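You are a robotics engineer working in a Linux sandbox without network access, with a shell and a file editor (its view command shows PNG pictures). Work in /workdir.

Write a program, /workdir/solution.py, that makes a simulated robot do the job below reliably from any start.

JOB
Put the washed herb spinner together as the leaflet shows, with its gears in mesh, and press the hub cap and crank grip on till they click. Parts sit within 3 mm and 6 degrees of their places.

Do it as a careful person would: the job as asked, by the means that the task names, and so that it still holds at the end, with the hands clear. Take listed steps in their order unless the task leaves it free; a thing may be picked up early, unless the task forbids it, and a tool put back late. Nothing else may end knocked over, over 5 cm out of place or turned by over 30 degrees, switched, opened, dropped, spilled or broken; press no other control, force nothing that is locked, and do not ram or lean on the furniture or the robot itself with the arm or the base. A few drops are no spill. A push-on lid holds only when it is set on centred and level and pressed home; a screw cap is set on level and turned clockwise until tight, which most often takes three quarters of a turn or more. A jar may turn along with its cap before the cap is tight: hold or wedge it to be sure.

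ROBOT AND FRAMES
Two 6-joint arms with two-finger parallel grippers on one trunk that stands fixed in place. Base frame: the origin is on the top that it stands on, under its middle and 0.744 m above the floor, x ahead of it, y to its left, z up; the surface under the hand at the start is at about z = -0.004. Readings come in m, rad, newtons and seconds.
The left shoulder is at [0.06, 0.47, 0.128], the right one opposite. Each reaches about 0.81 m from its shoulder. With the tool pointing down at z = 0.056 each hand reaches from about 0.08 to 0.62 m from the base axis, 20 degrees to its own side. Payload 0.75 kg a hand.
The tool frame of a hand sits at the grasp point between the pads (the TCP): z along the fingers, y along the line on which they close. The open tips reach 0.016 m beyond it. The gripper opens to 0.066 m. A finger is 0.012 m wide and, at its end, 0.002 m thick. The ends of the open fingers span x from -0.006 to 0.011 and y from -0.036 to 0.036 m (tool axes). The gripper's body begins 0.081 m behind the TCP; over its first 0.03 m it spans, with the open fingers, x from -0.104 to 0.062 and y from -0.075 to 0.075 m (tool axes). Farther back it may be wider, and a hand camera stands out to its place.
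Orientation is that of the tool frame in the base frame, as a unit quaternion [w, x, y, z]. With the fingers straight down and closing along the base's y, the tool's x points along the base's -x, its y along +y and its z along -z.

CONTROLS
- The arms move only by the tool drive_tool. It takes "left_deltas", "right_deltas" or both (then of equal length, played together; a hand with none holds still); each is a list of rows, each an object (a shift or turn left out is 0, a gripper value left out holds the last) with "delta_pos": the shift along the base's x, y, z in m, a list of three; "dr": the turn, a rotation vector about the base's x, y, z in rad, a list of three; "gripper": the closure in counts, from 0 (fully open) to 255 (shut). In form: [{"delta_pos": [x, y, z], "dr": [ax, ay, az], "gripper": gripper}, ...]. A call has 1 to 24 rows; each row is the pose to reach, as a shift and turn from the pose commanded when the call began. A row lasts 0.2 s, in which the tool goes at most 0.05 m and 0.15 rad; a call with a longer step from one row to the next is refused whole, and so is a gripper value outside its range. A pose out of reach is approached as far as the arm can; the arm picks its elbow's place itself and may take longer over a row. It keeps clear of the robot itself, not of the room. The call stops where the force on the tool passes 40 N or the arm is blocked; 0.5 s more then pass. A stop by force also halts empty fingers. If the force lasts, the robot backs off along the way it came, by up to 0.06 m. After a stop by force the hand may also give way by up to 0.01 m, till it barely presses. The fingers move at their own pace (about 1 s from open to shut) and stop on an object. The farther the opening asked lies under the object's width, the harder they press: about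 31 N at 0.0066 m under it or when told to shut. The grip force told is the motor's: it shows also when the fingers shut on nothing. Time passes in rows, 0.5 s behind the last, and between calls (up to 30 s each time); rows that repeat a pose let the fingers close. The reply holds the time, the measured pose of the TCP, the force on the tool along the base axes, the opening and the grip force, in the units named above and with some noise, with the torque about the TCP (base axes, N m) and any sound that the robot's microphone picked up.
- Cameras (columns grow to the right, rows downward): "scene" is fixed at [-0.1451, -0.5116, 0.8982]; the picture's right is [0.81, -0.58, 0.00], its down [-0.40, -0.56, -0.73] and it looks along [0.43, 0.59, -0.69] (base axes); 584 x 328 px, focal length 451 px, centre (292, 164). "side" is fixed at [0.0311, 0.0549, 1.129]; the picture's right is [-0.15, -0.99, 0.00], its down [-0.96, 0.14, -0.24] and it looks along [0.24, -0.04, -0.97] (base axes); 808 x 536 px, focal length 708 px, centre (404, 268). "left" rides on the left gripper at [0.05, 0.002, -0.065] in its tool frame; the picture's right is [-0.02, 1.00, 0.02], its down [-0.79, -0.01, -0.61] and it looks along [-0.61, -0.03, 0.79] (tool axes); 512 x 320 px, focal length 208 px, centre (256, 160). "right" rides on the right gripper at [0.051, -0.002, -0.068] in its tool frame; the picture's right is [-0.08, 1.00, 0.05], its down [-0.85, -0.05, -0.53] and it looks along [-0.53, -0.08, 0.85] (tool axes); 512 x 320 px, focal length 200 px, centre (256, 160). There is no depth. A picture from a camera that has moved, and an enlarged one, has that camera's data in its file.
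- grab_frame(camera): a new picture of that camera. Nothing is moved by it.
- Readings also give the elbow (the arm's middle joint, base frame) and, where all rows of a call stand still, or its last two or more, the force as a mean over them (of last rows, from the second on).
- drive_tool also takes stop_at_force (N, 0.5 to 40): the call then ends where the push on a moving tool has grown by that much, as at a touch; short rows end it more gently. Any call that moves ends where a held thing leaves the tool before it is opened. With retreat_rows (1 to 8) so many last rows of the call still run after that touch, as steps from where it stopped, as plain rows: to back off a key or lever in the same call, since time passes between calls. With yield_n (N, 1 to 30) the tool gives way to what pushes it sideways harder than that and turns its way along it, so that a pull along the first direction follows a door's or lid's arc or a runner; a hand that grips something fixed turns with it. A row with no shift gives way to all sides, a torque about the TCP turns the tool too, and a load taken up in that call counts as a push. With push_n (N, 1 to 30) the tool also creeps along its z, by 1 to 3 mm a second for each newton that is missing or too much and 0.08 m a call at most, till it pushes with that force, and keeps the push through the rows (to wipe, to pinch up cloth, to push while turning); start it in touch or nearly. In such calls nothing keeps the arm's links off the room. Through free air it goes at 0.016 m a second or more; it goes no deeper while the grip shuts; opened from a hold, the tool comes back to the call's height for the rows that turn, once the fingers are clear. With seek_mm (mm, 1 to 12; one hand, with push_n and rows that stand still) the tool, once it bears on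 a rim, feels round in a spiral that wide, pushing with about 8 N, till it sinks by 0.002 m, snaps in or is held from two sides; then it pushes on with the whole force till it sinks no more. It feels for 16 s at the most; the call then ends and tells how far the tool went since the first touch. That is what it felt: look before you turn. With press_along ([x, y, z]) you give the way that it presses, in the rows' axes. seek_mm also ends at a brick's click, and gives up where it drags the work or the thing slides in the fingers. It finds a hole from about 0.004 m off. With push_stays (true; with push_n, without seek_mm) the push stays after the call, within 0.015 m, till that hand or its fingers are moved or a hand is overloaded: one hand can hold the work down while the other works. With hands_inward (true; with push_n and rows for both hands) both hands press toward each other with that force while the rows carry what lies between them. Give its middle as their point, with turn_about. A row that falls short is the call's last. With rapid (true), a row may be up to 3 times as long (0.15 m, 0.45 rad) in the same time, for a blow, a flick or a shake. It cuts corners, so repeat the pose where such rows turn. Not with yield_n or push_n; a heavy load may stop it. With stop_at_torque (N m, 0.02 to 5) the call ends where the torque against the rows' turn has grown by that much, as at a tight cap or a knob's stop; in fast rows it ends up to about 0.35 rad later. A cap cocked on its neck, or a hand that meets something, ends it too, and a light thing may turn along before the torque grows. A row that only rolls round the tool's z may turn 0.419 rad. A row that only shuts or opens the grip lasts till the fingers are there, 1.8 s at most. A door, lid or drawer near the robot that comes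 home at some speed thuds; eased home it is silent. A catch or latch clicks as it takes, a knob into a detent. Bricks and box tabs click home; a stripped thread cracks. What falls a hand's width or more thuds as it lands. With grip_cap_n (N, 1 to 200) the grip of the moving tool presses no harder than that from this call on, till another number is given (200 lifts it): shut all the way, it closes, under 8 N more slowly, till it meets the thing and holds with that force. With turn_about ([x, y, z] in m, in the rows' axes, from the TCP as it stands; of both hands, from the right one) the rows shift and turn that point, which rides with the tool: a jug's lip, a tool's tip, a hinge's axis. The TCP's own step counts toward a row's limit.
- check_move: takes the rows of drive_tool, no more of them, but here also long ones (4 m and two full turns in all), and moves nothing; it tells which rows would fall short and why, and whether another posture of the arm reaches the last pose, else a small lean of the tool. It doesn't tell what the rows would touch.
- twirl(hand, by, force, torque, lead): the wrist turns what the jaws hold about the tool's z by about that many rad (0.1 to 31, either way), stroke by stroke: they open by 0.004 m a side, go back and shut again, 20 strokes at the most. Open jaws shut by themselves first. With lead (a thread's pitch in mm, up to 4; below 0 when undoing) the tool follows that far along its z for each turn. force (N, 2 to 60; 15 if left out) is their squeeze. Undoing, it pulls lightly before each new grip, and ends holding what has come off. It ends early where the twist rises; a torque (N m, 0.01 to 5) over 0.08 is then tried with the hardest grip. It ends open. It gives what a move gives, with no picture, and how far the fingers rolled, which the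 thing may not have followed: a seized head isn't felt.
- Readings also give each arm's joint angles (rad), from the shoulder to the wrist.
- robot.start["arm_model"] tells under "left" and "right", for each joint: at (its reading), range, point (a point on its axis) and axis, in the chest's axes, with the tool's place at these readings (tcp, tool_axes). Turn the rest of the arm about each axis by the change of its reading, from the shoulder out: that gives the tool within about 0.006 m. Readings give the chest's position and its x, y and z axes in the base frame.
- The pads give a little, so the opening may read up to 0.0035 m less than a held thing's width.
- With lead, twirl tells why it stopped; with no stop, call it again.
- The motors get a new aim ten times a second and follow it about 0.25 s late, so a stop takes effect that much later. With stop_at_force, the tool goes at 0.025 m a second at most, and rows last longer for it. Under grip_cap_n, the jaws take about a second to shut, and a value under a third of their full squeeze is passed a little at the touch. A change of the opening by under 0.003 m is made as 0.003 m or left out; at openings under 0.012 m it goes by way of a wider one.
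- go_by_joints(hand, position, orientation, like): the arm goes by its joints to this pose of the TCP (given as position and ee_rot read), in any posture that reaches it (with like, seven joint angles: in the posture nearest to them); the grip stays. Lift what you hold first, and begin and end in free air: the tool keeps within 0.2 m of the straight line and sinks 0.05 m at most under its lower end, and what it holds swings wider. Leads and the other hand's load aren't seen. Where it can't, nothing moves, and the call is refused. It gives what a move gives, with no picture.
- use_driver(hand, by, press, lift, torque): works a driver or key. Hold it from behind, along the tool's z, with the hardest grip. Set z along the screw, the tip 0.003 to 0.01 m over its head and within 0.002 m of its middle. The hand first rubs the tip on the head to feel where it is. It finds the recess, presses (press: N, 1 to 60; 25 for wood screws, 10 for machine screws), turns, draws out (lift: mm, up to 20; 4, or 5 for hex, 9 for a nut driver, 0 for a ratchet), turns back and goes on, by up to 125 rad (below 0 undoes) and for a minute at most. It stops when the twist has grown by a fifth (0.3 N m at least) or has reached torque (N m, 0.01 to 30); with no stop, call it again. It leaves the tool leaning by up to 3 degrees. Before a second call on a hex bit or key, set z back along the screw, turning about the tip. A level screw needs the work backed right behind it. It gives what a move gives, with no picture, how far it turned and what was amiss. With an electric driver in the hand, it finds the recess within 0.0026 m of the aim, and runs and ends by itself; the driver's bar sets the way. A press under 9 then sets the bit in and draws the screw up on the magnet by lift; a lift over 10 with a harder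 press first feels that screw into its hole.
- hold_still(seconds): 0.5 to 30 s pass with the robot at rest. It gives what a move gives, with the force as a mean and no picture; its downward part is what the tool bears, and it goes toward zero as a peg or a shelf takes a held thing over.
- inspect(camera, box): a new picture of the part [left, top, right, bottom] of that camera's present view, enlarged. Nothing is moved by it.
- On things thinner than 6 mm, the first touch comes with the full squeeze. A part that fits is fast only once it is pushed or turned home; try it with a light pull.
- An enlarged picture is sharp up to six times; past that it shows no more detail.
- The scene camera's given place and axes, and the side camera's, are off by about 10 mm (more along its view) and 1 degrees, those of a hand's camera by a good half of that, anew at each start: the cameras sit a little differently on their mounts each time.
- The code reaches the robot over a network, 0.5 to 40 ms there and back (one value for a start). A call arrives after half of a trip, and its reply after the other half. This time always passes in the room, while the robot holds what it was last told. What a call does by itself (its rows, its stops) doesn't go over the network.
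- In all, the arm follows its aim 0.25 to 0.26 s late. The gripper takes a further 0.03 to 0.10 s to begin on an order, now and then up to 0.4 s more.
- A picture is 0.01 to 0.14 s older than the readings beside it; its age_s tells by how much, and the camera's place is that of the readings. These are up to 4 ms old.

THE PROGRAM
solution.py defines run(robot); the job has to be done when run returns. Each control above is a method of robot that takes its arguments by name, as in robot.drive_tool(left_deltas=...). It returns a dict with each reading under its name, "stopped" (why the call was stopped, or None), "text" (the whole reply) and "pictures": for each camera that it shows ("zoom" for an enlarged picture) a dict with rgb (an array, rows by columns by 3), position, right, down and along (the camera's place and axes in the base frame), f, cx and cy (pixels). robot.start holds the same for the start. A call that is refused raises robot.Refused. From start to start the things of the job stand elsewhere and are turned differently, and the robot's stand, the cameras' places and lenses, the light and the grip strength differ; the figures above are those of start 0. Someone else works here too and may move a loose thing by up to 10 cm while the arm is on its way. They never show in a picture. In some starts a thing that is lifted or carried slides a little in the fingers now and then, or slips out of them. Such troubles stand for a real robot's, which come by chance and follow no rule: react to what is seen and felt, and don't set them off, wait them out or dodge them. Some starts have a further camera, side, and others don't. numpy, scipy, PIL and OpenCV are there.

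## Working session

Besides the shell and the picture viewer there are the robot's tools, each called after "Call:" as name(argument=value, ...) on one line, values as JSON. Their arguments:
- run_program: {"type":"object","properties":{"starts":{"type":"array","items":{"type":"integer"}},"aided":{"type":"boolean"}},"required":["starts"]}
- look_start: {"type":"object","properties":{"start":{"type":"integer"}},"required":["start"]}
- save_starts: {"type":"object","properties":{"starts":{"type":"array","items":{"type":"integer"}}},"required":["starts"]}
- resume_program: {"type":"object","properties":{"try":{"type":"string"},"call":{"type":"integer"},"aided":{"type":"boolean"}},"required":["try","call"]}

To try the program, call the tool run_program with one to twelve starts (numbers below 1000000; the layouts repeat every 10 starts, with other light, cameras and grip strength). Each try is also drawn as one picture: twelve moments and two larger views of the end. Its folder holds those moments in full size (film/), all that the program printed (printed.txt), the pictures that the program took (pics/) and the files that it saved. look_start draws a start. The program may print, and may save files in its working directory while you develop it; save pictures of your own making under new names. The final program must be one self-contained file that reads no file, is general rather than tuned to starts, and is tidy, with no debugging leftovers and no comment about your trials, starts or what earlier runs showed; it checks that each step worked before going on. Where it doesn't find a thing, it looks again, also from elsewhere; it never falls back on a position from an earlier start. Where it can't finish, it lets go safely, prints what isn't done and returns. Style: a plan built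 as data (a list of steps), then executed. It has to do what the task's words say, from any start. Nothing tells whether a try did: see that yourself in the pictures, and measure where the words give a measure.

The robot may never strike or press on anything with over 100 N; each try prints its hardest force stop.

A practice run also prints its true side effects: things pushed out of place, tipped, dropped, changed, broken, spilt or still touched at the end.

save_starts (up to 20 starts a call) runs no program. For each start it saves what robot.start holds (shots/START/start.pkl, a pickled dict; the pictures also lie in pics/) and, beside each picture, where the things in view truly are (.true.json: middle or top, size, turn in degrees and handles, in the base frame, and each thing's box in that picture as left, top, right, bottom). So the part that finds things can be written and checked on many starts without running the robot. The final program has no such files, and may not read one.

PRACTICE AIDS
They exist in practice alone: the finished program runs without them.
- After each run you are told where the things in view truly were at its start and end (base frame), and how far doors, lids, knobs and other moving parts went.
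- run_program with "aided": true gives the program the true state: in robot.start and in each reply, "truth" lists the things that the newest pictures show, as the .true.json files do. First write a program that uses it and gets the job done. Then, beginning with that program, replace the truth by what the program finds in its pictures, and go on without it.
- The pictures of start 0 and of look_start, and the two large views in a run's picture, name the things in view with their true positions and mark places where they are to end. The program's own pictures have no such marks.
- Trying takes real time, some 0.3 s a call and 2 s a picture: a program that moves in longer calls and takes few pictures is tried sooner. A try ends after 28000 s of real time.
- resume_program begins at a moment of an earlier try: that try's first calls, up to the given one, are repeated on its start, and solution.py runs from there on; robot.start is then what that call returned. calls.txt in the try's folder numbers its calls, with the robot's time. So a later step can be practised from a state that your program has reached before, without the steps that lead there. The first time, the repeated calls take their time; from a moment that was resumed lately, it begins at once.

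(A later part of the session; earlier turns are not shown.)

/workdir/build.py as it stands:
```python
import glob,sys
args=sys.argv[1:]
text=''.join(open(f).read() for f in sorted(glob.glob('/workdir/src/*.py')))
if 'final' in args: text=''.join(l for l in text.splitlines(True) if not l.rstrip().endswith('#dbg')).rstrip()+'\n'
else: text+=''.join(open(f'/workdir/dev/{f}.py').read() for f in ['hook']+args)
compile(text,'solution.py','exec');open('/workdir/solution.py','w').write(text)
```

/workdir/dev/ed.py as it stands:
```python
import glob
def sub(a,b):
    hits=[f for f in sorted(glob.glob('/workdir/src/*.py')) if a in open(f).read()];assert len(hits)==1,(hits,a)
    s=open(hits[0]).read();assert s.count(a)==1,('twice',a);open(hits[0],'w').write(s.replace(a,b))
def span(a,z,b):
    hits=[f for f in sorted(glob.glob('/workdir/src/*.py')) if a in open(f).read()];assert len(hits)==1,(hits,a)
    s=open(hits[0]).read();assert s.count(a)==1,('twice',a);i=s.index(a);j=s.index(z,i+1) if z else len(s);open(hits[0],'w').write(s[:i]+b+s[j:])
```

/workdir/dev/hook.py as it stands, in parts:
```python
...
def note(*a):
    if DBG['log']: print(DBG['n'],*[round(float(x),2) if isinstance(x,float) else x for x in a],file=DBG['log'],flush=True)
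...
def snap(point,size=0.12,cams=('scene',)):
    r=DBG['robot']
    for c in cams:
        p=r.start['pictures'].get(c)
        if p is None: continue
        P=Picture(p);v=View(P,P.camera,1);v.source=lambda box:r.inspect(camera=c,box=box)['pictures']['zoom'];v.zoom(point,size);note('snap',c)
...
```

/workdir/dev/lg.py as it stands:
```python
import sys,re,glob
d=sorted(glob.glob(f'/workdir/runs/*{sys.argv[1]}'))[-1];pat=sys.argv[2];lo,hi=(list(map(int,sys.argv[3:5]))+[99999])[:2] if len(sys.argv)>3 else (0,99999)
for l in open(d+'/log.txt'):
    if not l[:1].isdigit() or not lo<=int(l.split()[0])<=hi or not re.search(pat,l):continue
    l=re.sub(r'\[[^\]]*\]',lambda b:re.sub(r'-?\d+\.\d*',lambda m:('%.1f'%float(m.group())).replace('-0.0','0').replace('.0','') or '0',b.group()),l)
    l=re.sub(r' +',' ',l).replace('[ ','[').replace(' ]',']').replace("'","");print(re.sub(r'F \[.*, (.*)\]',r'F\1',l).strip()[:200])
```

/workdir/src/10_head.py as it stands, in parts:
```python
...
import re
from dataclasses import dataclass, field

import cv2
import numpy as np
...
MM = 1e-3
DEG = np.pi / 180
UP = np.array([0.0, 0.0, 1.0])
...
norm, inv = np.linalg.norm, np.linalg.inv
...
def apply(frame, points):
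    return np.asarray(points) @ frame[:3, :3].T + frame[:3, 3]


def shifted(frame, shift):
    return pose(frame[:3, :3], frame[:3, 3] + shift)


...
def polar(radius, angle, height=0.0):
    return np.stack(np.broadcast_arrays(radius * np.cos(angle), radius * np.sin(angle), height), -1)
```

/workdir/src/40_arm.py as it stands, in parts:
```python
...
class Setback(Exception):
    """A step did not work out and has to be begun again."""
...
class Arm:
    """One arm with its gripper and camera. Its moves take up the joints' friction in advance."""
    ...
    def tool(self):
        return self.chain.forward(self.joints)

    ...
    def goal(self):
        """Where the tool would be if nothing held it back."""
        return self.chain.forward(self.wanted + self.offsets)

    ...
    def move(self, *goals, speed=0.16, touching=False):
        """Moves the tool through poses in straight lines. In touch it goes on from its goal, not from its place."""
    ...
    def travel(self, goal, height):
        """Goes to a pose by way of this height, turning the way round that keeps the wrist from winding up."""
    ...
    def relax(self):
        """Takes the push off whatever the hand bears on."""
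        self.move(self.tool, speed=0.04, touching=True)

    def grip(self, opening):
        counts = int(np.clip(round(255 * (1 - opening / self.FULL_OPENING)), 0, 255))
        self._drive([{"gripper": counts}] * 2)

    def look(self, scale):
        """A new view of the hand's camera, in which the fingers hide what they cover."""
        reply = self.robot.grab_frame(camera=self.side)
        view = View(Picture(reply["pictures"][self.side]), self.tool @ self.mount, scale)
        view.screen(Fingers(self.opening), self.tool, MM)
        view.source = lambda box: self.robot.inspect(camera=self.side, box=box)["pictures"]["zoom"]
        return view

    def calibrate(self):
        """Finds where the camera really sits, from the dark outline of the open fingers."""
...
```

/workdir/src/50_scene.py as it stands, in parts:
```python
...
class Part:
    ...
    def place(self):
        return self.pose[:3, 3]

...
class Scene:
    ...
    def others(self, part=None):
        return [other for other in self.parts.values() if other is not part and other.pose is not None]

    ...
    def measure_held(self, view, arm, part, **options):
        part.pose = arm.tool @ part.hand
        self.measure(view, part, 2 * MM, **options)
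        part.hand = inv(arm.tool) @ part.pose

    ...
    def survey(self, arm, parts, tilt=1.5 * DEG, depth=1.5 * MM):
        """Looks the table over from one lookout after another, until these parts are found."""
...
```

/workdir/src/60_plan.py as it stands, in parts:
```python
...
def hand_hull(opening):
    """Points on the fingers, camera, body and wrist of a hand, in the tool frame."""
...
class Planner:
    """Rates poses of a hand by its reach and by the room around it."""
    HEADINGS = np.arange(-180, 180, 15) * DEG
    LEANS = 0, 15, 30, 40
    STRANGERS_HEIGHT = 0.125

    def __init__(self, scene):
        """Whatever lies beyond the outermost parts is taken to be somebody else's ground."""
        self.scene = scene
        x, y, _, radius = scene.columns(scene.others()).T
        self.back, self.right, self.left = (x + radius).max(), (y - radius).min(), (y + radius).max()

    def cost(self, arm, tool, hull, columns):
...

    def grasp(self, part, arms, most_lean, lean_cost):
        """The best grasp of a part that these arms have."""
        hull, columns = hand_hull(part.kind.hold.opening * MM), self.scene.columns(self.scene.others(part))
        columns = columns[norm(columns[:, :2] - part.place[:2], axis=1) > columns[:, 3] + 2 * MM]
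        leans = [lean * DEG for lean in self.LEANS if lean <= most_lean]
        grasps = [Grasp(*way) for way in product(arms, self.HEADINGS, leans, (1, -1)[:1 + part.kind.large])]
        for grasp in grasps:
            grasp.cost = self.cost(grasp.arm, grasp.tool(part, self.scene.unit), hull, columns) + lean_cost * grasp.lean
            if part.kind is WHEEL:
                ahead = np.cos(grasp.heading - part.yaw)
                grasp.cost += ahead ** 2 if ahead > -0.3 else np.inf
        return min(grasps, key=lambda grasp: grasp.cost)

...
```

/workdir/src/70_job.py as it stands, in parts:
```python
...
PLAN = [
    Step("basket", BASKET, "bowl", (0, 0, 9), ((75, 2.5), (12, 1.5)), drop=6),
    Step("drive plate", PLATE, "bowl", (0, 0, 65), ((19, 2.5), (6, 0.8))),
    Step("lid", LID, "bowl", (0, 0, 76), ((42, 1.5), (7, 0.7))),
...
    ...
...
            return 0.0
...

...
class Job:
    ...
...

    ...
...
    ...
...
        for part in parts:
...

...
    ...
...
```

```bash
    Step("pinion", PINION, "lid", (0, 0, 12), ((32.5, 0.8), (16.5, 0.6)), "drive plate", onto_hexagon),
    *(Step(f"idler {i + 1}", IDLER, "lid", tuple(polar(PIN_CIRCLE, i * 120 * DEG, 12)), ((15, 0.6),),
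           "pinion", between_teeth) for i in range(3)),
    Step("crank wheel", WHEEL, "lid", (0, 0, 12), ((13, 0.7),)),
    Step("hub cap", CAP, "crank wheel", (0, 0, 24.5), ((8, 0.6),), clicks=True),
    Step("crank grip", GRIP, "crank wheel", (CRANK_ARM, 0, 27), ((17, 0.6),), clicks=True),
]


# ---------------------------------------------------------------- carrying it out

class Fitting:
    """Leads a held part onto its seat, measuring both after every move."""

    def __init__(self, job, step):
        self.job, self.step, self.arm, self.scene = job, step, job.fitter, job.scene
        self.part, self.base, self.mate = (job.scene.parts.get(name) for name in (step.part, step.base, step.mate))

    def seat(self, height=0.0):
        return apply(self.base.pose, np.array(self.step.seat) * self.scene.unit + UP * height)

    @property
    def offset(self):
        """Where the part's foot is from its seat, in the axes of the base."""
        return (self.part.place - self.seat()) @ self.base.pose[:3, :3]

    @property
    def tilt(self):
        return swing(self.part.pose[:3, 2], self.base.pose[:3, 2])

    @property
    def turn(self):
        if self.mate is None:
            return 0.0
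        return self.step.phase(self.part, self.mate, self.base.yaw + bearing(self.step.seat))

    def tool(self, height):
        """The pose of the hand in which the part is in line with its seat, this high over it."""
        axes = rot(self.base.pose[:3, 2] * self.turn) @ rot(self.tilt) @ self.part.pose[:3, :3]
        return pose(axes, self.seat(height)) @ inv(self.part.hand)

    def look(self, doubt=3 * MM):
        view = self.arm.look(self.scene.scale)
        self.scene.measure_held(view, self.arm, self.part)
        self.scene.measure_stack(view, self.base, doubt)
        note(" ERR", self.part.name, self.offset / MM, "tilt", self.tilt[:2] / DEG, "turn", self.turn / DEG, "up", self.arm.held_up / MM)  #dbg
        return view

    def approach(self):
        """Brings the part over its seat; first to one side of it, if the mate has to be seen."""
        over = self.seat((self.step.gates[0][0] + 24) * MM)
        tool, cost = self.job.planner.delivery(self.arm, self.part, over)
        if np.isinf(cost):
            raise Setback(f"the seat of the {self.part.name} is out of reach")
        if self.mate is not None:
            tool = shifted(tool, tool[:3, 1] * 40 * MM + (self.mate.place - over) * (1, 1, 0))
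        self.job.travel(self.arm, tool, self.part)
        view = self.look(15 * MM)
        if self.mate is not None:
            self.scene.measure(view, self.mate, 2 * MM, tilt=0.5 * DEG, depth=0.5 * MM, turned=True)
            self.arm.move(self.tool(self.offset[2]), speed=0.08)
            self.look(6 * MM)

    def align(self, height, tolerance):
        """Centres, levels and turns the part this high over its seat."""
        for count in range(14):
            miss = self.seat(height) - self.part.place
            patience = 1 + count / 8
            aside, upward, tilt = norm(self.offset[:2]), abs(miss[2]), norm(self.tilt)
            if aside > 3.5 * MM or upward > 5 * MM or tilt > 1.5 * DEG * patience:
                spare = min(3 * MM + norm(miss) / 8, 8 * MM)
                self.arm.move(self.tool(height + spare), speed=0.05)
            elif aside > tolerance * patience or upward > 2 * MM or abs(self.turn) > 1.5 * DEG * patience:
                gain = 0.7 if aside < 1.5 * MM else 1.0
                self.arm.trim(self.part.place, miss * (gain, gain, upward > 1.2 * MM), self.turn)
            else:
                return
            self.look()
        raise Setback(f"the {self.part.name} does not come in line with its seat")

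    def sink(self, height):
        """Lowers the part to this height, or until it bears on something. Tells whether it got there."""
        for count in range(16):
            left = self.offset[2] - height
            if left < 0.6 * MM or self.arm.held_up > 4 * MM and count:
                break
            shift = -self.base.pose[:3, 2] * np.clip(left, 2.5 * MM, (7 if count == 0 or height < 5 * MM else 14) * MM)
            if count == 0 or left < 4 * MM:
                self.arm.trim(self.part.place, shift, touching=count > 0)
            else:
                self.arm.move(shifted(self.arm.goal, shift), speed=0.025, touching=True)
            self.look()
        return self.offset[2] < height + (3.5 if self.step.clicks else 1.8) * MM

    def wriggle(self):
        """Circles and twists the part a little, under the light push with which it came to a halt."""
        goal, pivot = self.arm.goal, pose(None, self.part.place)
        twist = (3 if self.part.kind.large else 9) * DEG
        path = [pivot @ pose(rot_z(twist * np.sin(angle / 2)), polar(2.2 * MM, angle)) @ inv(pivot) @ goal
                for angle in np.arange(12) * np.pi / 3]
        note("WRIGGLE")  #dbg
        self.arm.move(*path, goal, speed=0.1, touching=True)
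        self.look()

    def lower(self):
        """Threads the part through each gate in turn. Tells whether it came down to its seat."""
        stops = [(height + 3) * MM for height, _ in self.step.gates] + [self.step.drop * MM]
        for (_, tolerance), start, stop in zip(self.step.gates, stops, stops[1:]):
            self.align(start, tolerance * MM)
            if not self.sink(stop):
                snap(self.part.place, 0.05)  #dbg
                self.wriggle()
                if not self.sink(stop):
                    return False
        return True

    def press(self):
        """Pushes harder and harder until the part clicks."""
        pushed = 0
        while not self.arm.clicked and pushed < 32:
            self.arm.bear_down(4)
            pushed += 4
        self.arm.bear_down(-pushed)

    def run(self):
        self.arm.clicked = False
        for _ in range(3):
            self.approach()
            if self.lower():
                break
            self.arm.relax()
        else:
            raise Setback(f"the {self.part.name} does not go down onto its seat")
        if self.step.clicks:
            self.press()
            if not self.arm.clicked:
                raise Setback(f"the {self.part.name} did not click")
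        self.job.release(self.arm, self.part, (5 if self.step.drop else 9) * MM)

    def check(self):
        """Looks from above whether the part sits in its place."""
        top = self.scene.columns([self.part, self.base])[:, 2].max()
        heading = self.arm.heading(self.seat())
        self.arm.travel(pose(facing(heading), (*self.seat()[:2], max(top + 35 * MM, 0.155))), 0.155)
        view = self.arm.look(self.scene.scale)
        self.scene.measure_stack(view, self.base, 10 * MM)
        self.part.pose = pose(self.part.pose[:3, :3], self.seat())
        self.scene.measure(view, self.part, 4 * MM, tilt=3 * DEG)
        note("CHECK", self.part.name, self.offset / MM, "tilt", self.tilt[:2] / DEG); note_truth(self.part.kind)  #dbg
        self.part.seated = norm(self.offset[:2]) < 2 * MM and abs(self.offset[2]) < 2.5 * MM and norm(self.tilt) < 4 * DEG
        if not self.part.seated:
            raise Setback(f"the {self.part.name} is not seated")


class Job:
    ATTEMPTS = 4

    def __init__(self, robot, plan):
        self.plan = plan
        self.fitter, self.helper = Arm(robot, "left"), Arm(robot, "right")
        self.scene = Scene({plan[0].base: BOWL, **{step.part: step.kind for step in plan}})
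        self.planner = None

    def park(self, arm):
        arm.travel(pose(facing(0), arm.chain.shoulder + (0.22, 0, 0.14)), 0.19)

    def travel(self, arm, tool, part=None):
        """Takes a hand, with the part that it holds, to a pose by a way that clears everything on the table."""
        ceiling = max(self.scene.columns(self.scene.others(part))[:, 2].max(), self.scene.table + 0.115)
        hang = TIP[2] if part is None else max(TIP[2], arm.tool[2, 3] - (arm.tool @ part.hand)[2, 3])
        arm.travel(tool, ceiling + 15 * MM + hang)

    def prepare(self):
        """Gets both arms to see true, and finds all the parts."""
        parts = self.scene.parts
        for arm in (self.helper, self.fitter):
            arm.grip(Arm.FULL_OPENING)
        self.park(self.helper)
        self.scene.survey(self.fitter, [parts["bowl"]], tilt=4 * DEG, depth=8 * MM)
        self.require(parts["bowl"])
        self.scene.calibrate(self.fitter, parts["bowl"], known=False)
        self.scene.survey(self.fitter, [part for part in parts.values() if part.kind is not BOWL])
        self.require(*parts.values())
        self.planner = Planner(self.scene)
        self.park(self.fitter)
        self.scene.calibrate(self.helper, parts["crank wheel"], known=True)
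        self.park(self.helper)

    @staticmethod
    def require(*parts):
        for part in parts:
            if part.pose is None:
                raise Setback(f"the {part.name} is nowhere to be seen")

    def pick(self, part, grasp):
        arm, scene, planned = grasp.arm, self.scene, part.place.copy()
        note("PICK", part.name, arm.side, grasp.heading / DEG, grasp.lean / DEG, grasp.side, grasp.cost, planned / MM)  #dbg
        arm.grip(part.kind.hold.opening * MM)
        self.travel(arm, shifted(grasp.tool(part, scene.unit), UP * 65 * MM))
        scene.measure(arm.look(scene.scale), part, 20 * MM, turned=True)
        if norm(part.place - planned) > 18 * MM:
            raise Setback(f"the {part.name} has been moved")
        for height, speed in ((25, 0.08), (9, 0.04), (1, 0.025)):
            arm.move(shifted(grasp.tool(part, scene.unit), UP * height * MM), speed=speed)
            scene.measure(arm.look(scene.scale), part, 5 * MM)
        for _ in range(3):
            miss = grasp.tool(part, scene.unit)[:3, 3] - arm.tool[:3, 3]
            if norm(miss) < 1.3 * MM:
                break
            arm.trim(arm.tool[:3, 3], miss)
            scene.measure(arm.look(scene.scale), part, 3 * MM)
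        arm.grip(0)
        note("  grip", arm.opening / MM, part.kind.hold.width * scene.scale)  #dbg
        if not max(0.7 * MM, part.kind.hold.width * scene.unit - 5 * MM) < arm.opening < (part.kind.hold.width + 4) * MM:
            raise Setback(f"the fingers missed the {part.name}")
        part.hand = inv(arm.tool) @ part.pose
        scene.measure_held(arm.look(scene.scale), arm, part, tilt=4 * DEG)
        arm.move(shifted(arm.tool, UP * 35 * MM), speed=0.06)
        scene.measure_held(arm.look(scene.scale), arm, part, tilt=4 * DEG)

    def release(self, arm, part, gap):
        arm.relax()
        arm.grip(arm.opening + gap)
        part.pose, part.hand = arm.tool @ part.hand, None
        arm.move(shifted(arm.tool, UP * 28 * MM), speed=0.04)

    def set_down(self, arm, part):
        """Stands the held part on a free spot of the table."""
        tool = self.planner.free_spot(arm, part, self.fitter)
        note("SET DOWN", part.name, tool[:3, 3] / MM, heading_of(tool) / DEG)  #dbg
        foot = (tool @ part.hand)[:3, 3]
        self.travel(arm, shifted(tool, UP * 25 * MM), part)
        self.scene.measure_held(arm.look(self.scene.scale), arm, part)
        tool = pose(rot(swing(part.pose[:3, 2], UP)) @ part.pose[:3, :3], foot) @ inv(part.hand)
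        arm.move(shifted(tool, UP * 4 * MM), speed=0.05)
        for _ in range(6):
            arm.trim(part.place, -UP * 3 * MM, touching=True)
            if arm.held_up > 3.5 * MM:
                break
        self.release(arm, part, 12 * MM)
        self.scene.measure(arm.look(self.scene.scale), part, 6 * MM)

    def fetch(self, part):
        """Gets a part into the fitting hand; by way of a handier spot, where it can't be taken as it lies."""
        self.require(part)
        grasp = self.planner.grasp(part, [self.fitter], part.kind.lean, lean_cost=3.0)
        if grasp.cost > 5 + 3 * part.kind.large:
            shift = self.planner.grasp(part, [self.fitter, self.helper], 40, lean_cost=1.0)
            if shift.cost < grasp.cost - 2:
                if shift.arm is self.helper:
                    self.park(self.fitter)
                self.pick(part, shift)
                self.set_down(shift.arm, part)
                if shift.arm is self.helper:
                    self.park(self.helper)
                grasp = self.planner.grasp(part, [self.fitter], part.kind.lean, lean_cost=3.0)
        if np.isinf(grasp.cost):
            raise Setback(f"the {part.name} can't be got at")
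        self.pick(part, grasp)

    def fit(self, step):
        fitting = Fitting(self, step)
        self.fetch(fitting.part)
        fitting.run()
        fitting.check()

    def run(self):
        try:
            self.prepare()
            for step in self.plan:
                self.fit(step)
        except Setback as setback:
            note("SETBACK", setback); snap(self.fitter.tool[:3, 3])  #dbg
            print(setback)


def run(robot):
    Job(robot, PLAN).run()
E
python - <<'E'
exec(open('/workdir/dev/ed.py').read())
sub('''        whole, local = self.pictures[0], self.local(np.atleast_2d(points))
''','''        if len(points) == 0:
            return
        whole, local = self.pictures[0], self.local(np.atleast_2d(points))
''')
sub('''        view, fingers, tool = self.look(1.0)''','''        if self.calibrated:
            return
        view, fingers, tool = self.look(1.0)''')
sub('''            self.mount = inv(fit.pose) @ view.camera
        return fit.score > 0.6
''','''            self.mount, self.calibrated = inv(fit.pose) @ view.camera, True
        note("FINGERS", self.side, fit.score)  #dbg
''')
sub('        self.clicked = False\n        self._take','        self.clicked = self.calibrated = False\n        self._take')
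E
cat > dev/hook.py <<'E'


import pickle,time
np.set_printoptions(precision=2,suppress=True,linewidth=200)
U=np.r_[[1e3]*3,[57.3]*3]
TK={'spinner bowl':BOWL,'spinner basket':BASKET,'drive plate':PLATE,'spinner lid':LID,'pinion gear':PINION,'idler gear':IDLER,'crank wheel':WHEEL,'hub cap':CAP,'crank grip':GRIP}
KN=dict(zip(TK.values(),'bowl basket plate lid pinion idler wheel cap grip'.split()));NK={v:k for k,v in KN.items()}
DBG=dict(n=0,robot=None,log=None,truth=None)
def note(*a):
    if DBG['log']: print(DBG['n'],*[round(float(x),2) if isinstance(x,float) else x for x in a],file=DBG['log'],flush=True)
def note_reply(arm):
    if DBG['log']: pickle.dump(dict(n=DBG['n'],side=arm.side,aim=arm.aim,q=arm.reading,strain=arm.strain,wanted=arm.wanted,off=arm.offsets,F=arm.reply[arm.side+'_wrist_force'],w=arm.opening),DBG['views'])
    t=arm.reply['text'];odd=[l for l in t.split('\n') if l and not l.startswith(('left_','right_','chest','t:','left joints','right joints'))]
    if odd or arm.reply['stopped']: note('   TEXT',arm.reply['stopped'],' | '.join(odd)[:300])
def keep(tag,view,items):
    if DBG['log']:
        pickle.dump(dict(n=DBG['n'],tag=tag,pics=[p.n for p in view.pictures],camera=view.camera,scale=view.scale/MM,items=items,screens=[(getattr(s,'half',None) or next((KN[k] for k in KN if k.shape is s),None),b,c) for s,b,c in view.screens]),DBG['views']);DBG['views'].flush()
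def note_fit(view,part,f):
    note('  see',part.name,f.score,f.count,{k:round(v,2) for k,v in f.scores.items() if k!='body'} or '','d',difference(f.pose,part.pose)*U,'z',f.pose[2,3]/MM,'tilt',f.pose[:2,2]/DEG,'yaw',round(bearing(f.pose[:3,0])/DEG,1));keep('see',view,[(KN[part.kind],f.pose)])
def note_spot(view,kind,c,f):
    d=[norm(f.pose[:2,3]-t['centre'][:2]) for t in (DBG['truth'] or [])+(DBG['truth0'] or []) if TK.get(t['name']) is kind]
    note('  spot',KN[kind],c,f.score,f.count,'off',round(min(d+[9.999])/MM),f.pose[:3,3]/MM,f.pose[:2,2]/DEG,{k:round(v,2) for k,v in f.scores.items() if k!='body'} or '');keep('spot',view,[(KN[kind],f.pose)])
def snap(point,size=0.12,cams=('scene',)):
    r=DBG['robot']
    for c in cams:
        p=r.start['pictures'].get(c)
        if p is None: continue
        P=Picture(p);v=View(P,P.camera,1);v.source=lambda box:r.inspect(camera=c,box=box)['pictures']['zoom'];v.zoom(point,size);note('snap',c)
class Counted:
    def __init__(s,r): s.r=r;s.start=r.start;s.Refused=r.Refused;DBG.update(robot=s,log=open('log.txt','w'),views=open('views.pkl','wb'),truth=r.start.get('truth'),truth0=r.start.get('truth'))
    def __getattr__(s,k):
        def call(**a):
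            x=getattr(s.r,k)(**a);DBG['n']+=1
            for c,p in (x.get('pictures') or {}).items():p['n']=DBG['n']
            if x.get('truth'):DBG['truth']=x['truth'];pickle.dump(dict(n=DBG['n'],truth=[t for t in x['truth'] if t['name'] in TK]),DBG['views'])
            return x
        return call
_pi=Picture.__init__
def _pj(s,d): _pi(s,d);s.n=d.get('n')
Picture.__init__=_pj
def tpose(t): return pose(rot_z(t['yaw']*DEG),[*t['centre'][:2],t['foot_top_z'][0]])
def note_truth(kind):
    for t in DBG['truth'] or []:
        if TK.get(t['name']) is kind and t['foot_top_z'][1]>0.05: note('   truth',KN[kind],np.array(t['centre'][:2])/MM,np.array(t['foot_top_z'])/MM,t['yaw'],t.get('tilt'))
_run=run
def run(robot): _run(Counted(robot))
E
python - <<'E'
s=open('/workdir/dev/load.py').read()
i=s.index('np.set_print');j=s.index('def gam')
s=s[:i]+"exec(open('/workdir/dev/hook.py').read())\nSHAPES={n:k.shape for n,k in NK.items()}\n"+s[j:]
s=s.replace("s.views=[];s.arm=[]","s.views=[];s.arm=[];s.truth=[]").replace("if 'pics' in x else s.arm","if 'pics' in x else s.truth if 'truth' in x else s.arm")
open('/workdir/dev/load.py','w').write(s)
E
python build.py && cat > tmp/p.py <<'E'
exec(open('dev/load.py').read())
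L=pickle.load(open('tmp/layouts.pkl','rb'))
class Rb: start=pickle.load(open('shots/0/start.pkl','rb'))
t0=time.time()
for s in range(10):
    j=Job(Rb,PLAN);sc=j.scene;T=[t for t in L[s] if t['name'] in TK];sc.table=T[0]['foot_top_z'][0];sc.scale=[t for t in T if TK[t['name']] is BOWL][0]['size'][0]/0.1485
    for t in T: next(p for p in sc.parts.values() if p.kind is TK[t['name']] and p.pose is None).pose=tpose(t)
    P=j.planner=Planner(sc);out=[]
    f=lambda g:f"{g.arm.side[0]}{g.heading/DEG:.0f}/{g.lean/DEG:.0f}:{g.cost:.1f}"
    for st in PLAN:
        p=sc.parts[st.part];g=P.grasp(p,[j.fitter],p.kind.lean,3.0);o=KN[p.kind][:3]+' '+f(g)
        if g.cost>5+3*p.kind.large:
            h=P.grasp(p,[j.fitter,j.helper],40,1.0);p.hand=inv(h.tool(p,sc.unit))@p.pose;h.arm.opening=0.02;t=P.free_spot(h.arm,p,j.fitter);p.pose=t@p.hand
            g=P.grasp(p,[j.fitter],p.kind.lean,3.0);o+=f'>>{f(h)}@{p.place[:2]}{f(g)}'
        p.hand=inv(g.tool(p,sc.unit))@p.pose;F=Fitting(j,st);j.fitter.opening=0.02;t,c=P.delivery(j.fitter,p,F.seat((st.gates[0][0]+24)*MM));o+=f' d{c:.1f}'*bool(c>0.8);p.pose=pose((t@p.hand)[:3,:3],F.seat());out.append(o)
    print(s,' | '.join(out))
print(time.time()-t0)
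E
python tmp/p.py
```

```text
Traceback (most recent call last):
  File "/workdir/tmp/p.py", line 11, in <module>
    p=sc.parts[st.part];g=P.grasp(p,[j.fitter],p.kind.lean,3.0);o=KN[p.kind][:3]+' '+f(g)
                          ~~~~~~~^^^^^^^^^^^^^^^^^^^^^^^^^^^^^^
  File "/workdir/src/60_plan.py", line 63, in grasp
    hull, columns = hand_hull(part.kind.hold.opening * MM), self.scene.columns(self.scene.others(part))
                    ~~~~~~~~~^^^^^^^^^^^^^^^^^^^^^^^^^^^^^
  File "/workdir/src/60_plan.py", line 11, in hand_hull
    points += product((-2.4 - 0.37 * rise, 7.4 + 0.2 * rise), (-half - width, -half, half, half + width), [rise])
              ^^^^^^^
NameError: name 'product' is not defined
```

```bash
cd /workdir && python - <<'E'
exec(open('/workdir/dev/ed.py').read())
sub('from dataclasses import dataclass, field\n','from dataclasses import dataclass, field\nfrom itertools import product\n')
E
python build.py; python tmp/p.py
```

```text
0 bas l-45/0:0.0 | pla l-15/0:0.0 | lid l-45/30:1.6 | pin l90/0:1.5 | idl l-180/0:inf>>l-75/30:0.7@[0.16 0.02]l-75/0:0.1 | idl l15/0:5.0 | idl l15/0:2.2 | whe l-30/15:1.1 | cap l-75/0:0.0 | gri l-60/0:0.0
1 bas l-15/0:0.0 | pla l-30/0:0.0 | lid l-90/15:1.4 | pin l-60/0:0.0 | idl l15/0:4.1 | idl l-180/0:inf>>r-90/15:0.9@[0.18 0.02]l-75/0:0.0 | idl l-180/0:inf>>r0/0:0.6@[0.18 0.02]l-75/0:0.0 | whe l-45/0:0.2 | cap l-75/0:0.0 | gri l90/0:1.5
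2 bas l0/0:0.0 | pla l-15/0:0.0 d1.1 | lid l-45/30:1.7 | pin l-45/0:0.0 d1.2 | idl l90/0:1.5 d1.6 | idl l0/0:3.3 d3.0 | idl l-60/0:0.0 | whe l-75/15:1.8 | cap l-180/0:inf>>r-90/15:1.0@[0.24 0.04]l-60/0:0.0 d1.1 | gri l-180/0:inf>>r60/0:0.4@[0.2  0.02]l-75/0:0.0
3 bas l-15/0:0.0 | pla l-15/0:0.0 | lid l15/0:0.3 | pin l-180/0:inf>>r-90/15:1.3@[0.2  0.04]l-75/0:0.1 | idl l-75/0:0.1 | idl l30/0:6.1>>l0/15:0.5@[0.2  0.22]l-60/0:0.0 | idl l90/0:1.5 | whe l15/0:0.6 | cap l0/0:0.7 | gri l-60/0:0.0
4 bas l-45/0:0.0 | pla l-15/0:0.0 | lid l-60/40:2.1 | pin l90/0:1.5 | idl l-90/0:0.2 | idl l-60/0:0.0 | idl l-180/0:inf>>r-90/15:0.9@[0.2  0.02]l-75/0:0.0 | whe l-45/15:1.6 | cap l-60/0:0.0 | gri l-180/0:inf>>r60/0:0.1@[0.2  0.02]l-75/0:0.0
5 bas l-30/0:0.0 | pla l-30/0:0.0 | lid l-60/30:4.5 | pin l90/0:1.6 | idl l-180/0:inf>>r0/0:0.5@[0.18 0.04]l-75/0:0.0 d1.5 | idl l-90/0:0.1 | idl l-60/0:0.0 | whe l-30/15:1.2 | cap l-45/0:0.0 | gri l-180/0:inf>>l-90/30:0.7@[0.18 0.02]l-75/0:0.0
6 bas l0/0:0.0 | pla l-15/0:0.0 | lid l-45/30:1.6 | pin l-180/0:inf>>r-75/15:0.9@[0.18 0.02]l-75/0:0.0 | idl l-180/0:inf>>l-90/40:0.9@[0.2  0.08]l-75/0:0.0 | idl l15/0:2.6 | idl l-60/0:0.0 | whe l15/0:0.4 | cap l-180/0:inf>>l-45/15:0.3@[0.24 0.28]l-90/0:0.2 | gri l90/0:1.5
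7 bas l-45/0:0.0 | pla l-15/0:0.0 | lid l90/0:1.4 | pin l-15/0:5.7>>l-15/15:0.5@[0.22 0.12]l-60/0:0.0 | idl l90/0:1.4 | idl l-180/0:inf>>r-90/15:1.1@[0.2  0.04]l-75/0:0.0 | idl l-60/0:0.0 | whe l-15/0:0.4 | cap l-90/0:0.1 | gri l-45/0:0.0
8 bas l-15/0:0.0 | pla l-15/0:0.0 | lid l-75/30:1.8 | pin l-120/0:4.7 | idl l-60/0:0.0 d1.1 | idl l-15/0:5.0>>l-45/15:0.3@[0.22 0.18]l-75/0:0.1 | idl l90/0:1.5 | whe l-60/15:1.7 | cap l-180/0:inf>>r90/0:0.1@[0.2  0.02]l-75/0:0.0 | gri l-180/0:inf>>r-90/15:0.9@[0.2  0.02]l-75/0:0.0
9 bas l-30/0:0.0 | pla l-15/0:0.0 | lid l-75/15:0.9 | pin l-60/0:0.0 | idl l-180/0:inf>>r-75/15:0.9@[0.2  0.02]l-75/0:0.0 | idl l-60/0:0.0 | idl l90/0:1.5 | whe l-105/15:1.5 | cap l-60/0:0.0 | gri l-180/0:inf>>l-75/40:0.9@[0.26 0.06]l-60/0:0.0
10.669471979141235
```

```bash
cd /workdir && python - <<'E'
exec(open('/workdir/dev/ed.py').read())
sub('STRANGERS_HEIGHT = 0.125','STRANGERS_HEIGHT = 0.135')
sub('(y - radius).min(), (y + radius).max()','(y - radius).min() + 0.02, (y + radius).max()')
E
python build.py
```

```text
(no output)
```

Call:
run_program(starts=[30,32,38], aided=true)

```text
start 30: the program ran to its end; ended at 69 s after 83 calls; force stops 0; side effects: none; picture: runs/015_start30/film.png
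truly, at the start (base frame, m): spinner bowl middle [0.38, 0.183, 0.036], turned -63.0 degrees; spinner basket middle [0.268, 0.36, 0.026], turned -121.0 degrees; drive plate middle [0.453, 0.37, 0.023], turned -97.0 degrees; spinner lid middle [0.459, -0.045, 0.009], turned -102.0 degrees; pinion gear middle [0.518, 0.448, 0.005], turned -72.0 degrees; idler gear middle [0.269, -0.138, 0.005], turned -94.0 degrees; idler gear middle [0.26, 0.169, 0.005], turned -111.0 degrees; idler gear middle [0.256, 0.121, 0.005], turned -63.0 degrees; crank wheel middle [0.322, -0.016, 0.017], turned -99.0 degrees; hub cap middle [0.225, 0.013, 0.003], turned 87.0 degrees; crank grip middle [0.173, 0.218, 0.009], turned 78.0 degrees; sediment cartridge middle [0.452, -0.395, 0.042], turned -106.0 degrees; resin cartridge middle [0.34, -0.371, 0.042], turned -116.0 degrees; filter base middle [0.369, -0.571, 0.019], turned -107.0 degrees; filter housing middle [0.486, -0.293, 0.056], turned 103.0 degrees; seal ring middle [0.226, -0.458, 0.012], turned -92.0 degrees
truly, at the end (base frame, m): spinner bowl middle [0.38, 0.183, 0.036], turned -63.0 degrees; spinner basket middle [0.212, 0.349, 0.026], turned -121.0 degrees; drive plate middle [0.453, 0.37, 0.023], turned -97.0 degrees; spinner lid middle [0.459, -0.045, 0.009], turned -102.0 degrees; pinion gear middle [0.518, 0.448, 0.005], turned -72.0 degrees; idler gear middle [0.269, -0.138, 0.005], turned -94.0 degrees; idler gear middle [0.26, 0.169, 0.005], turned -111.0 degrees; idler gear middle [0.256, 0.121, 0.005], turned -63.0 degrees; crank wheel middle [0.322, -0.016, 0.017], turned -99.0 degrees; hub cap middle [0.225, 0.013, 0.003], turned 87.0 degrees; crank grip middle [0.173, 0.218, 0.009], turned 78.0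 degrees; resin cartridge middle [0.34, -0.371, 0.042], turned -116.0 degrees; carbon cartridge middle [0.209, -0.366, 0.042], turned -140.0 degrees; seal ring middle [0.226, -0.458, 0.012], turned -92.0 degrees; seal ring middle [0.222, -0.545, 0.012], turned -92.0 degrees; seal rest middle [0.222, -0.545, 0.003], turned -92.0 degrees
the basket has been moved

start 32: the program ran to its end; ended at 19 s after 17 calls; force stops 0; side effects: none; picture: runs/015_start32/film.png
truly, at the start (base frame, m): spinner bowl middle [0.449, 0.158, 0.039], turned -63.0 degrees; spinner basket middle [0.477, 0.379, 0.029], turned -102.0 degrees; drive plate middle [0.315, 0.378, 0.026], turned -80.0 degrees; spinner lid middle [0.483, -0.02, 0.012], turned -83.0 degrees; pinion gear middle [0.245, 0.234, 0.008], turned -87.0 degrees; idler gear middle [0.307, 0.491, 0.008], turned -116.0 degrees; idler gear middle [0.318, 0.15, 0.008], turned -108.0 degrees; idler gear middle [0.304, 0.071, 0.008], turned -82.0 degrees; crank wheel middle [0.289, -0.04, 0.02], turned -61.0 degrees; hub cap middle [0.424, -0.161, 0.006], turned 73.0 degrees; crank grip middle [0.294, -0.113, 0.013], turned 60.0 degrees; sediment cartridge middle [0.451, -0.36, 0.045], turned -60.0 degrees; filter base middle [0.398, -0.554, 0.023], turned -81.0 degrees; carbon cartridge middle [0.294, -0.372, 0.045], turned -99.0 degrees; resin cartridge middle [0.352, -0.33, 0.045], turned -121.0 degrees; seal ring middle [0.227, -0.542, 0.015], turned -71.0 degrees
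truly, at the end (base frame, m): spinner bowl middle [0.467, 0.235, 0.039], turned -68.0 degrees; spinner basket middle [0.477, 0.379, 0.029], turned -102.0 degrees; drive plate middle [0.315, 0.378, 0.026], turned -80.0 degrees; spinner lid middle [0.483, -0.02, 0.012], turned -83.0 degrees; pinion gear middle [0.245, 0.234, 0.008], turned -87.0 degrees; idler gear middle [0.307, 0.491, 0.008], turned -116.0 degrees; idler gear middle [0.318, 0.15, 0.008], turned -108.0 degrees; idler gear middle [0.304, 0.071, 0.008], turned -82.0 degrees; crank wheel middle [0.289, -0.04, 0.02], turned -61.0 degrees; hub cap middle [0.424, -0.161, 0.006], turned 73.0 degrees; crank grip middle [0.294, -0.113, 0.013], turned 60.0 degrees; carbon cartridge middle [0.294, -0.372, 0.045], turned -99.0 degrees; herb spinner leaflet middle [0.69, 0.237, 0.129], turned -92.0 degrees; seal ring middle [0.196, -0.455, 0.015], turned -71.0 degrees; seal ring middle [0.227, -0.542, 0.015], turned -71.0 degrees; resin cartridge middle [0.352, -0.33, 0.045], turned -121.0 degrees
the views of the bowl do not agree

start 38: the program ran to its end; ended at 20 s after 19 calls; force stops 0; side effects: none; picture: runs/015_start38/film.png
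truly, at the start (base frame, m): spinner bowl middle [0.396, 0.136, 0.038], turned -78.0 degrees; spinner basket middle [0.299, 0.34, 0.028], turned -100.0 degrees; drive plate middle [0.486, 0.364, 0.024], turned -76.0 degrees; spinner lid middle [0.449, -0.062, 0.01], turned -78.0 degrees; pinion gear middle [0.254, 0.116, 0.005], turned -113.0 degrees; idler gear middle [0.196, 0.15, 0.005], turned -93.0 degrees; idler gear middle [0.266, 0.163, 0.005], turned -96.0 degrees; idler gear middle [0.373, 0.448, 0.005], turned -74.0 degrees; crank wheel middle [0.266, -0.055, 0.018], turned -93.0 degrees; hub cap middle [0.282, -0.143, 0.003], turned 83.0 degrees; crank grip middle [0.309, -0.205, 0.01], turned 56.0 degrees; filter housing middle [0.356, -0.247, 0.058], turned 40.0 degrees; filter housing middle [0.26, -0.287, 0.058], turned 116.0 degrees; filter housing middle [0.451, -0.306, 0.058], turned 102.0 degrees; resin cartridge middle [0.359, -0.371, 0.042], turned -108.0 degrees; carbon cartridge middle [0.265, -0.386, 0.042], turned -111.0 degrees
truly, at the end (base frame, m): spinner bowl middle [0.479, 0.092, 0.038], turned -76.0 degrees; spinner basket middle [0.299, 0.34, 0.028], turned -100.0 degrees; drive plate middle [0.486, 0.364, 0.024], turned -76.0 degrees; spinner lid middle [0.449, -0.062, 0.01], turned -78.0 degrees; pinion gear middle [0.254, 0.116, 0.005], turned -113.0 degrees; idler gear middle [0.196, 0.15, 0.005], turned -93.0 degrees; idler gear middle [0.266, 0.163, 0.005], turned -96.0 degrees; idler gear middle [0.373, 0.448, 0.005], turned -74.0 degrees; crank wheel middle [0.266, -0.055, 0.018], turned -93.0 degrees; hub cap middle [0.282, -0.143, 0.003], turned 83.0 degrees; crank grip middle [0.309, -0.205, 0.01], turned 56.0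 degrees; carbon cartridge middle [0.265, -0.386, 0.042], turned -111.0 degrees; resin cartridge middle [0.359, -0.371, 0.042], turned -108.0 degrees; filter housing middle [0.26, -0.287, 0.058], turned 116.0 degrees; seal ring middle [0.201, -0.5, 0.013], turned -104.0 degrees; herb spinner leaflet middle [0.688, 0.123, 0.14], turned -94.0 degrees
the views of the bowl do not agree
```

```bash
cd /workdir && python dev/lg.py 015_start30 'spot|CALIB|FING|TEXT' && python - <<'E'
exec(open('/workdir/dev/ed.py').read())
sub('''    def grasp(self, part, arms''','''    def safe_height(self, arm, goal, part):
        """The height at which a hand and its load clear everything on the way to a pose, however they turn."""
        hull = hand_hull(arm.opening)
        if part is not None:
            foot = polar(part.kind.radius * self.scene.unit, np.arange(12) * np.pi / 6)
            hull = np.vstack([hull, apply(part.hand, foot)])
        points = np.vstack([hull @ tool[:3, :3].T for tool in (arm.tool, goal)])
        way = np.linspace(arm.tool[:2, 3], goal[:2, 3], 30)
        columns = self.scene.columns(self.scene.others(part))
        room = np.r_[norm(way[:, None] - columns[:, :2], axis=-1).min(0) - columns[:, 3],
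                     min(way[:, 1].min() - self.right, self.left - way[:, 1].max())]
        tops = np.r_[columns[:, 2] + 18 * MM, self.scene.table + self.STRANGERS_HEIGHT]
        near = room < norm(points[:, :2], axis=1, keepdims=True) + 30 * MM
        return np.where(near, tops - points[:, 2:], 0).max()

    def grasp(self, part, arms''')
span('''        ceiling = max(self.scene''','    def require(','''        arm.travel(tool, self.planner.safe_height(arm, tool, part))

    def find_bowl(self):
        """Finds the bowl, and by it the size of the parts, the height of the table and the fitting arm's errors."""
        bowl = self.scene.parts["bowl"]
        self.scene.survey(self.fitter, [bowl], tilt=4 * DEG, depth=8 * MM)
        self.require(bowl)
        self.scene.calibrate(self.fitter, bowl, known=False)
        bowl.seated = True

    def find_parts(self):
        self.scene.survey(self.fitter, [part for part in self.scene.parts.values() if not part.seated])
        self.require(*self.scene.parts.values())
        self.planner = self.planner or Planner(self.scene)

    def calibrate_helper(self):
        self.park(self.fitter)
        self.scene.calibrate(self.helper, self.scene.parts["crank wheel"], known=True)
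        self.park(self.helper)

    def bring_bowl(self):
        """Moves the bowl nearer, if it stands too far off for the hand to work upright over it."""
        bowl = self.scene.parts["bowl"]
        if norm((bowl.place - self.fitter.chain.shoulder)[:2]) > 0.515:
            self.pick(bowl, self.planner.grasp(bowl, [self.fitter], 30, lean_cost=3.0))
            self.set_down(self.fitter, bowl)

    @staticmethod
''')
sub('''        arm, scene, planned = grasp.arm, self.scene, part.place.copy()
''','''        if np.isinf(grasp.cost):
            raise Setback(f"the {part.name} can't be got at")
        arm, scene, planned = grasp.arm, self.scene, part.place.copy()
''')
sub('''        if np.isinf(grasp.cost):
            raise Setback(f"the {part.name} can't be got at")
        self.pick(part, grasp)''','''        self.pick(part, grasp)''')
sub('''        part.hand = inv(arm.tool) @ part.pose
        scene.measure_held(arm.look(scene.scale), arm, part, tilt=4 * DEG)
''','''        arm.load, part.hand = part, inv(arm.tool) @ part.pose
        scene.measure_held(arm.look(scene.scale), arm, part, tilt=4 * DEG)
''')
sub('''        part.pose, part.hand = arm.tool @ part.hand, None
''','''        part.pose, arm.load = arm.tool @ part.hand, None
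''')
sub('        self.clicked = self.calibrated = False\n','        self.load, self.clicked, self.calibrated = None, False, False\n')
span('''    def run(self):
        try:
            self.prepare()''','def run(robot)','''    def clear(self, arm):
        """Empties a hand without dropping anything, and takes it up and away."""
        arm.relax()
        if arm.load is not None and arm.opening > 0.7 * MM:
            try:
                arm.move(shifted(arm.tool, UP * 10 * MM), speed=0.04)
                self.scene.measure_held(arm.look(self.scene.scale), arm, arm.load)
                self.set_down(arm, arm.load)
            except Setback as setback:
                note("SETBACK in clear", setback)  #dbg
                arm.relax()
        arm.load = None
        if arm.opening < 60 * MM:
            arm.grip(arm.opening + 8 * MM)
        if arm.tool[2, 3] < 0.19:
            arm.move(shifted(arm.tool, UP * (0.2 - arm.tool[2, 3])), speed=0.1)
        arm.grip(Arm.FULL_OPENING)

    def clear_hands(self):
        self.clear(self.helper)
        self.clear(self.fitter)
        self.park(self.helper)

    def attempt(self, task, *arguments):
        """Does a task. After a setback it looks at how things lie now, and begins the task again."""
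        for count in range(self.ATTEMPTS):
            try:
                if count:
                    self.clear_hands()
                if count and self.planner:
                    self.find_parts()
                return task(*arguments)
            except Setback as setback:
                note("SETBACK", setback); snap(self.fitter.tool[:3, 3] - UP * 0.04, 0.15)  #dbg
                reason = setback
        raise reason

    def run(self):
        try:
            for task in (self.clear_hands, self.find_bowl, self.find_parts, self.calibrate_helper, self.bring_bowl):
                self.attempt(task)
            for step in self.plan:
                self.attempt(self.fit, step)
            note("ALL DONE")  #dbg
        except Setback as setback:
            print("Not fitted:", ", ".join(s.part for s in self.plan if not self.scene.parts[s.part].seated), "-", setback)
        self.clear_hands()
        self.park(self.fitter)


''')
E
python build.py
```

```text
5 FINGERS left 0.91
7 spot bowl 0.86 0.68 516 off 10 [372.2 176.9 -13.6] [0.2 0]
18 CALIB left [0.1 -0.2 0.3 -0.3 -0.6 4.8] 96.66 [381.2 183.8 -1.5] 0.93
21 spot idler 1.21 0.73 174 off 3 [258.7 123 -3] [-0.1 0.1] {teeth: 0.43}
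22 spot idler 1.2 0.73 182 off 4 [263.2 170.5 -2.2] [-0.3 0] {teeth: 0.44}
23 spot grip 1.07 0.78 157 off 4 [176.4 219 -4] [-0.3 0]
26 spot plate 1.17 0.61 355 off 3 [454.6 372.5 -1.6] [-0.5 -0.3] {shaft: 0.46, hex: 0.43}
27 spot basket 0.94 0.72 419 off 3 [270.4 361.7 -3.9] [-0.2 -0.2]
28 spot pinion 0.9 0.77 68 off 2 [519 449.6 -1.2] [-0.6 -0.4] {teeth: 0.39, hex: 0.87}
29 spot cap 0.63 0.07 157 off 405 [165.5 414 -1.6] [0 1.2]
32 spot pinion 0.66 0.18 56 off 142 [454.9 574.9 -4.3] [0.9 4.1] {teeth: 0.06, hex: 0.04}
33 spot pinion 0.65 0.19 74 off 208 [343.5 561.1 -3.9] [-0.2 -0.5] {teeth: 0.04, hex: 0.12}
34 spot pinion 0.64 0.07 74 off 169 [391.4 560.1 -5.9] [-0.6 -0.6]
35 spot cap 0.72 0.06 154 off 547 [326.5 550.5 -7.5] [-0.6 -0.2]
36 spot cap 0.72 0.11 76 off 556 [254.1 568.6 -3.8] [0.3 -0.5]
37 spot grip 0.97 0.09 157 off 509 [562.9 545.4 -2.9] [-0.3 -0.8]
38 spot grip 0.97 0.08 157 off 562 [622.1 555.5 -1.9] [-0.1 -0.1]
39 spot grip 0.94 0.09 157 off 488 [509.5 570.9 -6.2] [0 2.2]
42 spot lid 0.83 0.64 761 off 3 [461.3 -43.4 0.9] [-0.3 0.2] {pins: 0.55}
43 spot basket 0.97 0.18 443 off 395 [324 -31.1 -4.6] [-0.5 0.6]
44 spot wheel 1.11 0.63 369 off 4 [325.6 -15.4 -1.2] [-0.3 0.2] {pins: 0.64}
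45 spot pinion 0.68 0.24 74 off 481 [382.2 -12.9 -6.4] [-1 0.7] {teeth: 0.05, hex: 0.06}
46 spot cap 0.67 0.17 152 off 447 [633 195.2 -1.2] [2.8 -1.9]
47 spot cap 0.67 0.16 158 off 424 [623.6 156.8 -1.4] [-1.6 -2.8]
48 spot cap 0.62 0.11 157 off 396 [590.6 165.4 9.4] [-0.3 1.2]
49 spot grip 0.7 0.12 158 off 327 [323.2 -72.4 -9.4] [-0.8 0.3]
52 spot idler 1.23 0.73 173 off 3 [271.7 -136.9 1.1] [-0.1 0.7] {teeth: 0.43}
53 spot idler 0.84 0.14 172 off 397 [642 -1 -1.2] [0.3 0.5]
54 spot idler 0.76 0.18 172 off 375 [616.4 16.4 -1.1] [0.7 0.2] {teeth: 0.03}
55 spot pinion 0.67 0.18 74 off 478 [383.3 -10.8 -7.3] [-4 -0.1] {teeth: 0.06, hex: 0.09}
56 spot pinion 0.62 0.28 74 off 446 [616.7 12.7 -3] [0.6 0.8] {teeth: 0.03, hex: 0.11}
57 spot pinion 0.62 0.11 74 off 513 [375.8 -44.8 -9.6] [0.1 -0.6]
58 spot cap 1.17 0.75 157 off 2 [227 13.5 0.9] [0.1 0.4]
59 spot cap 0.83 0.18 150 off 402 [627.4 9.1 -8] [-0.2 -0.1]
60 spot grip 0.67 0.22 153 off 494 [617.1 2.2 -9.7] [-1.5 1.5]
61 spot grip 0.64 0.23 150 off 480 [611.8 23.3 -4.5] [-0.6 -2.9]
62 spot grip 0.64 0.11 158 off 311 [317 -57.2 -2.5] [0.4 0.2]
65 FINGERS right 0.92
76 CALIB right [0.1 0.3 -0.2 -0.7 0.1 -4.1] 96.65 [323.4 -17.6 -2.3] 4.53
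```

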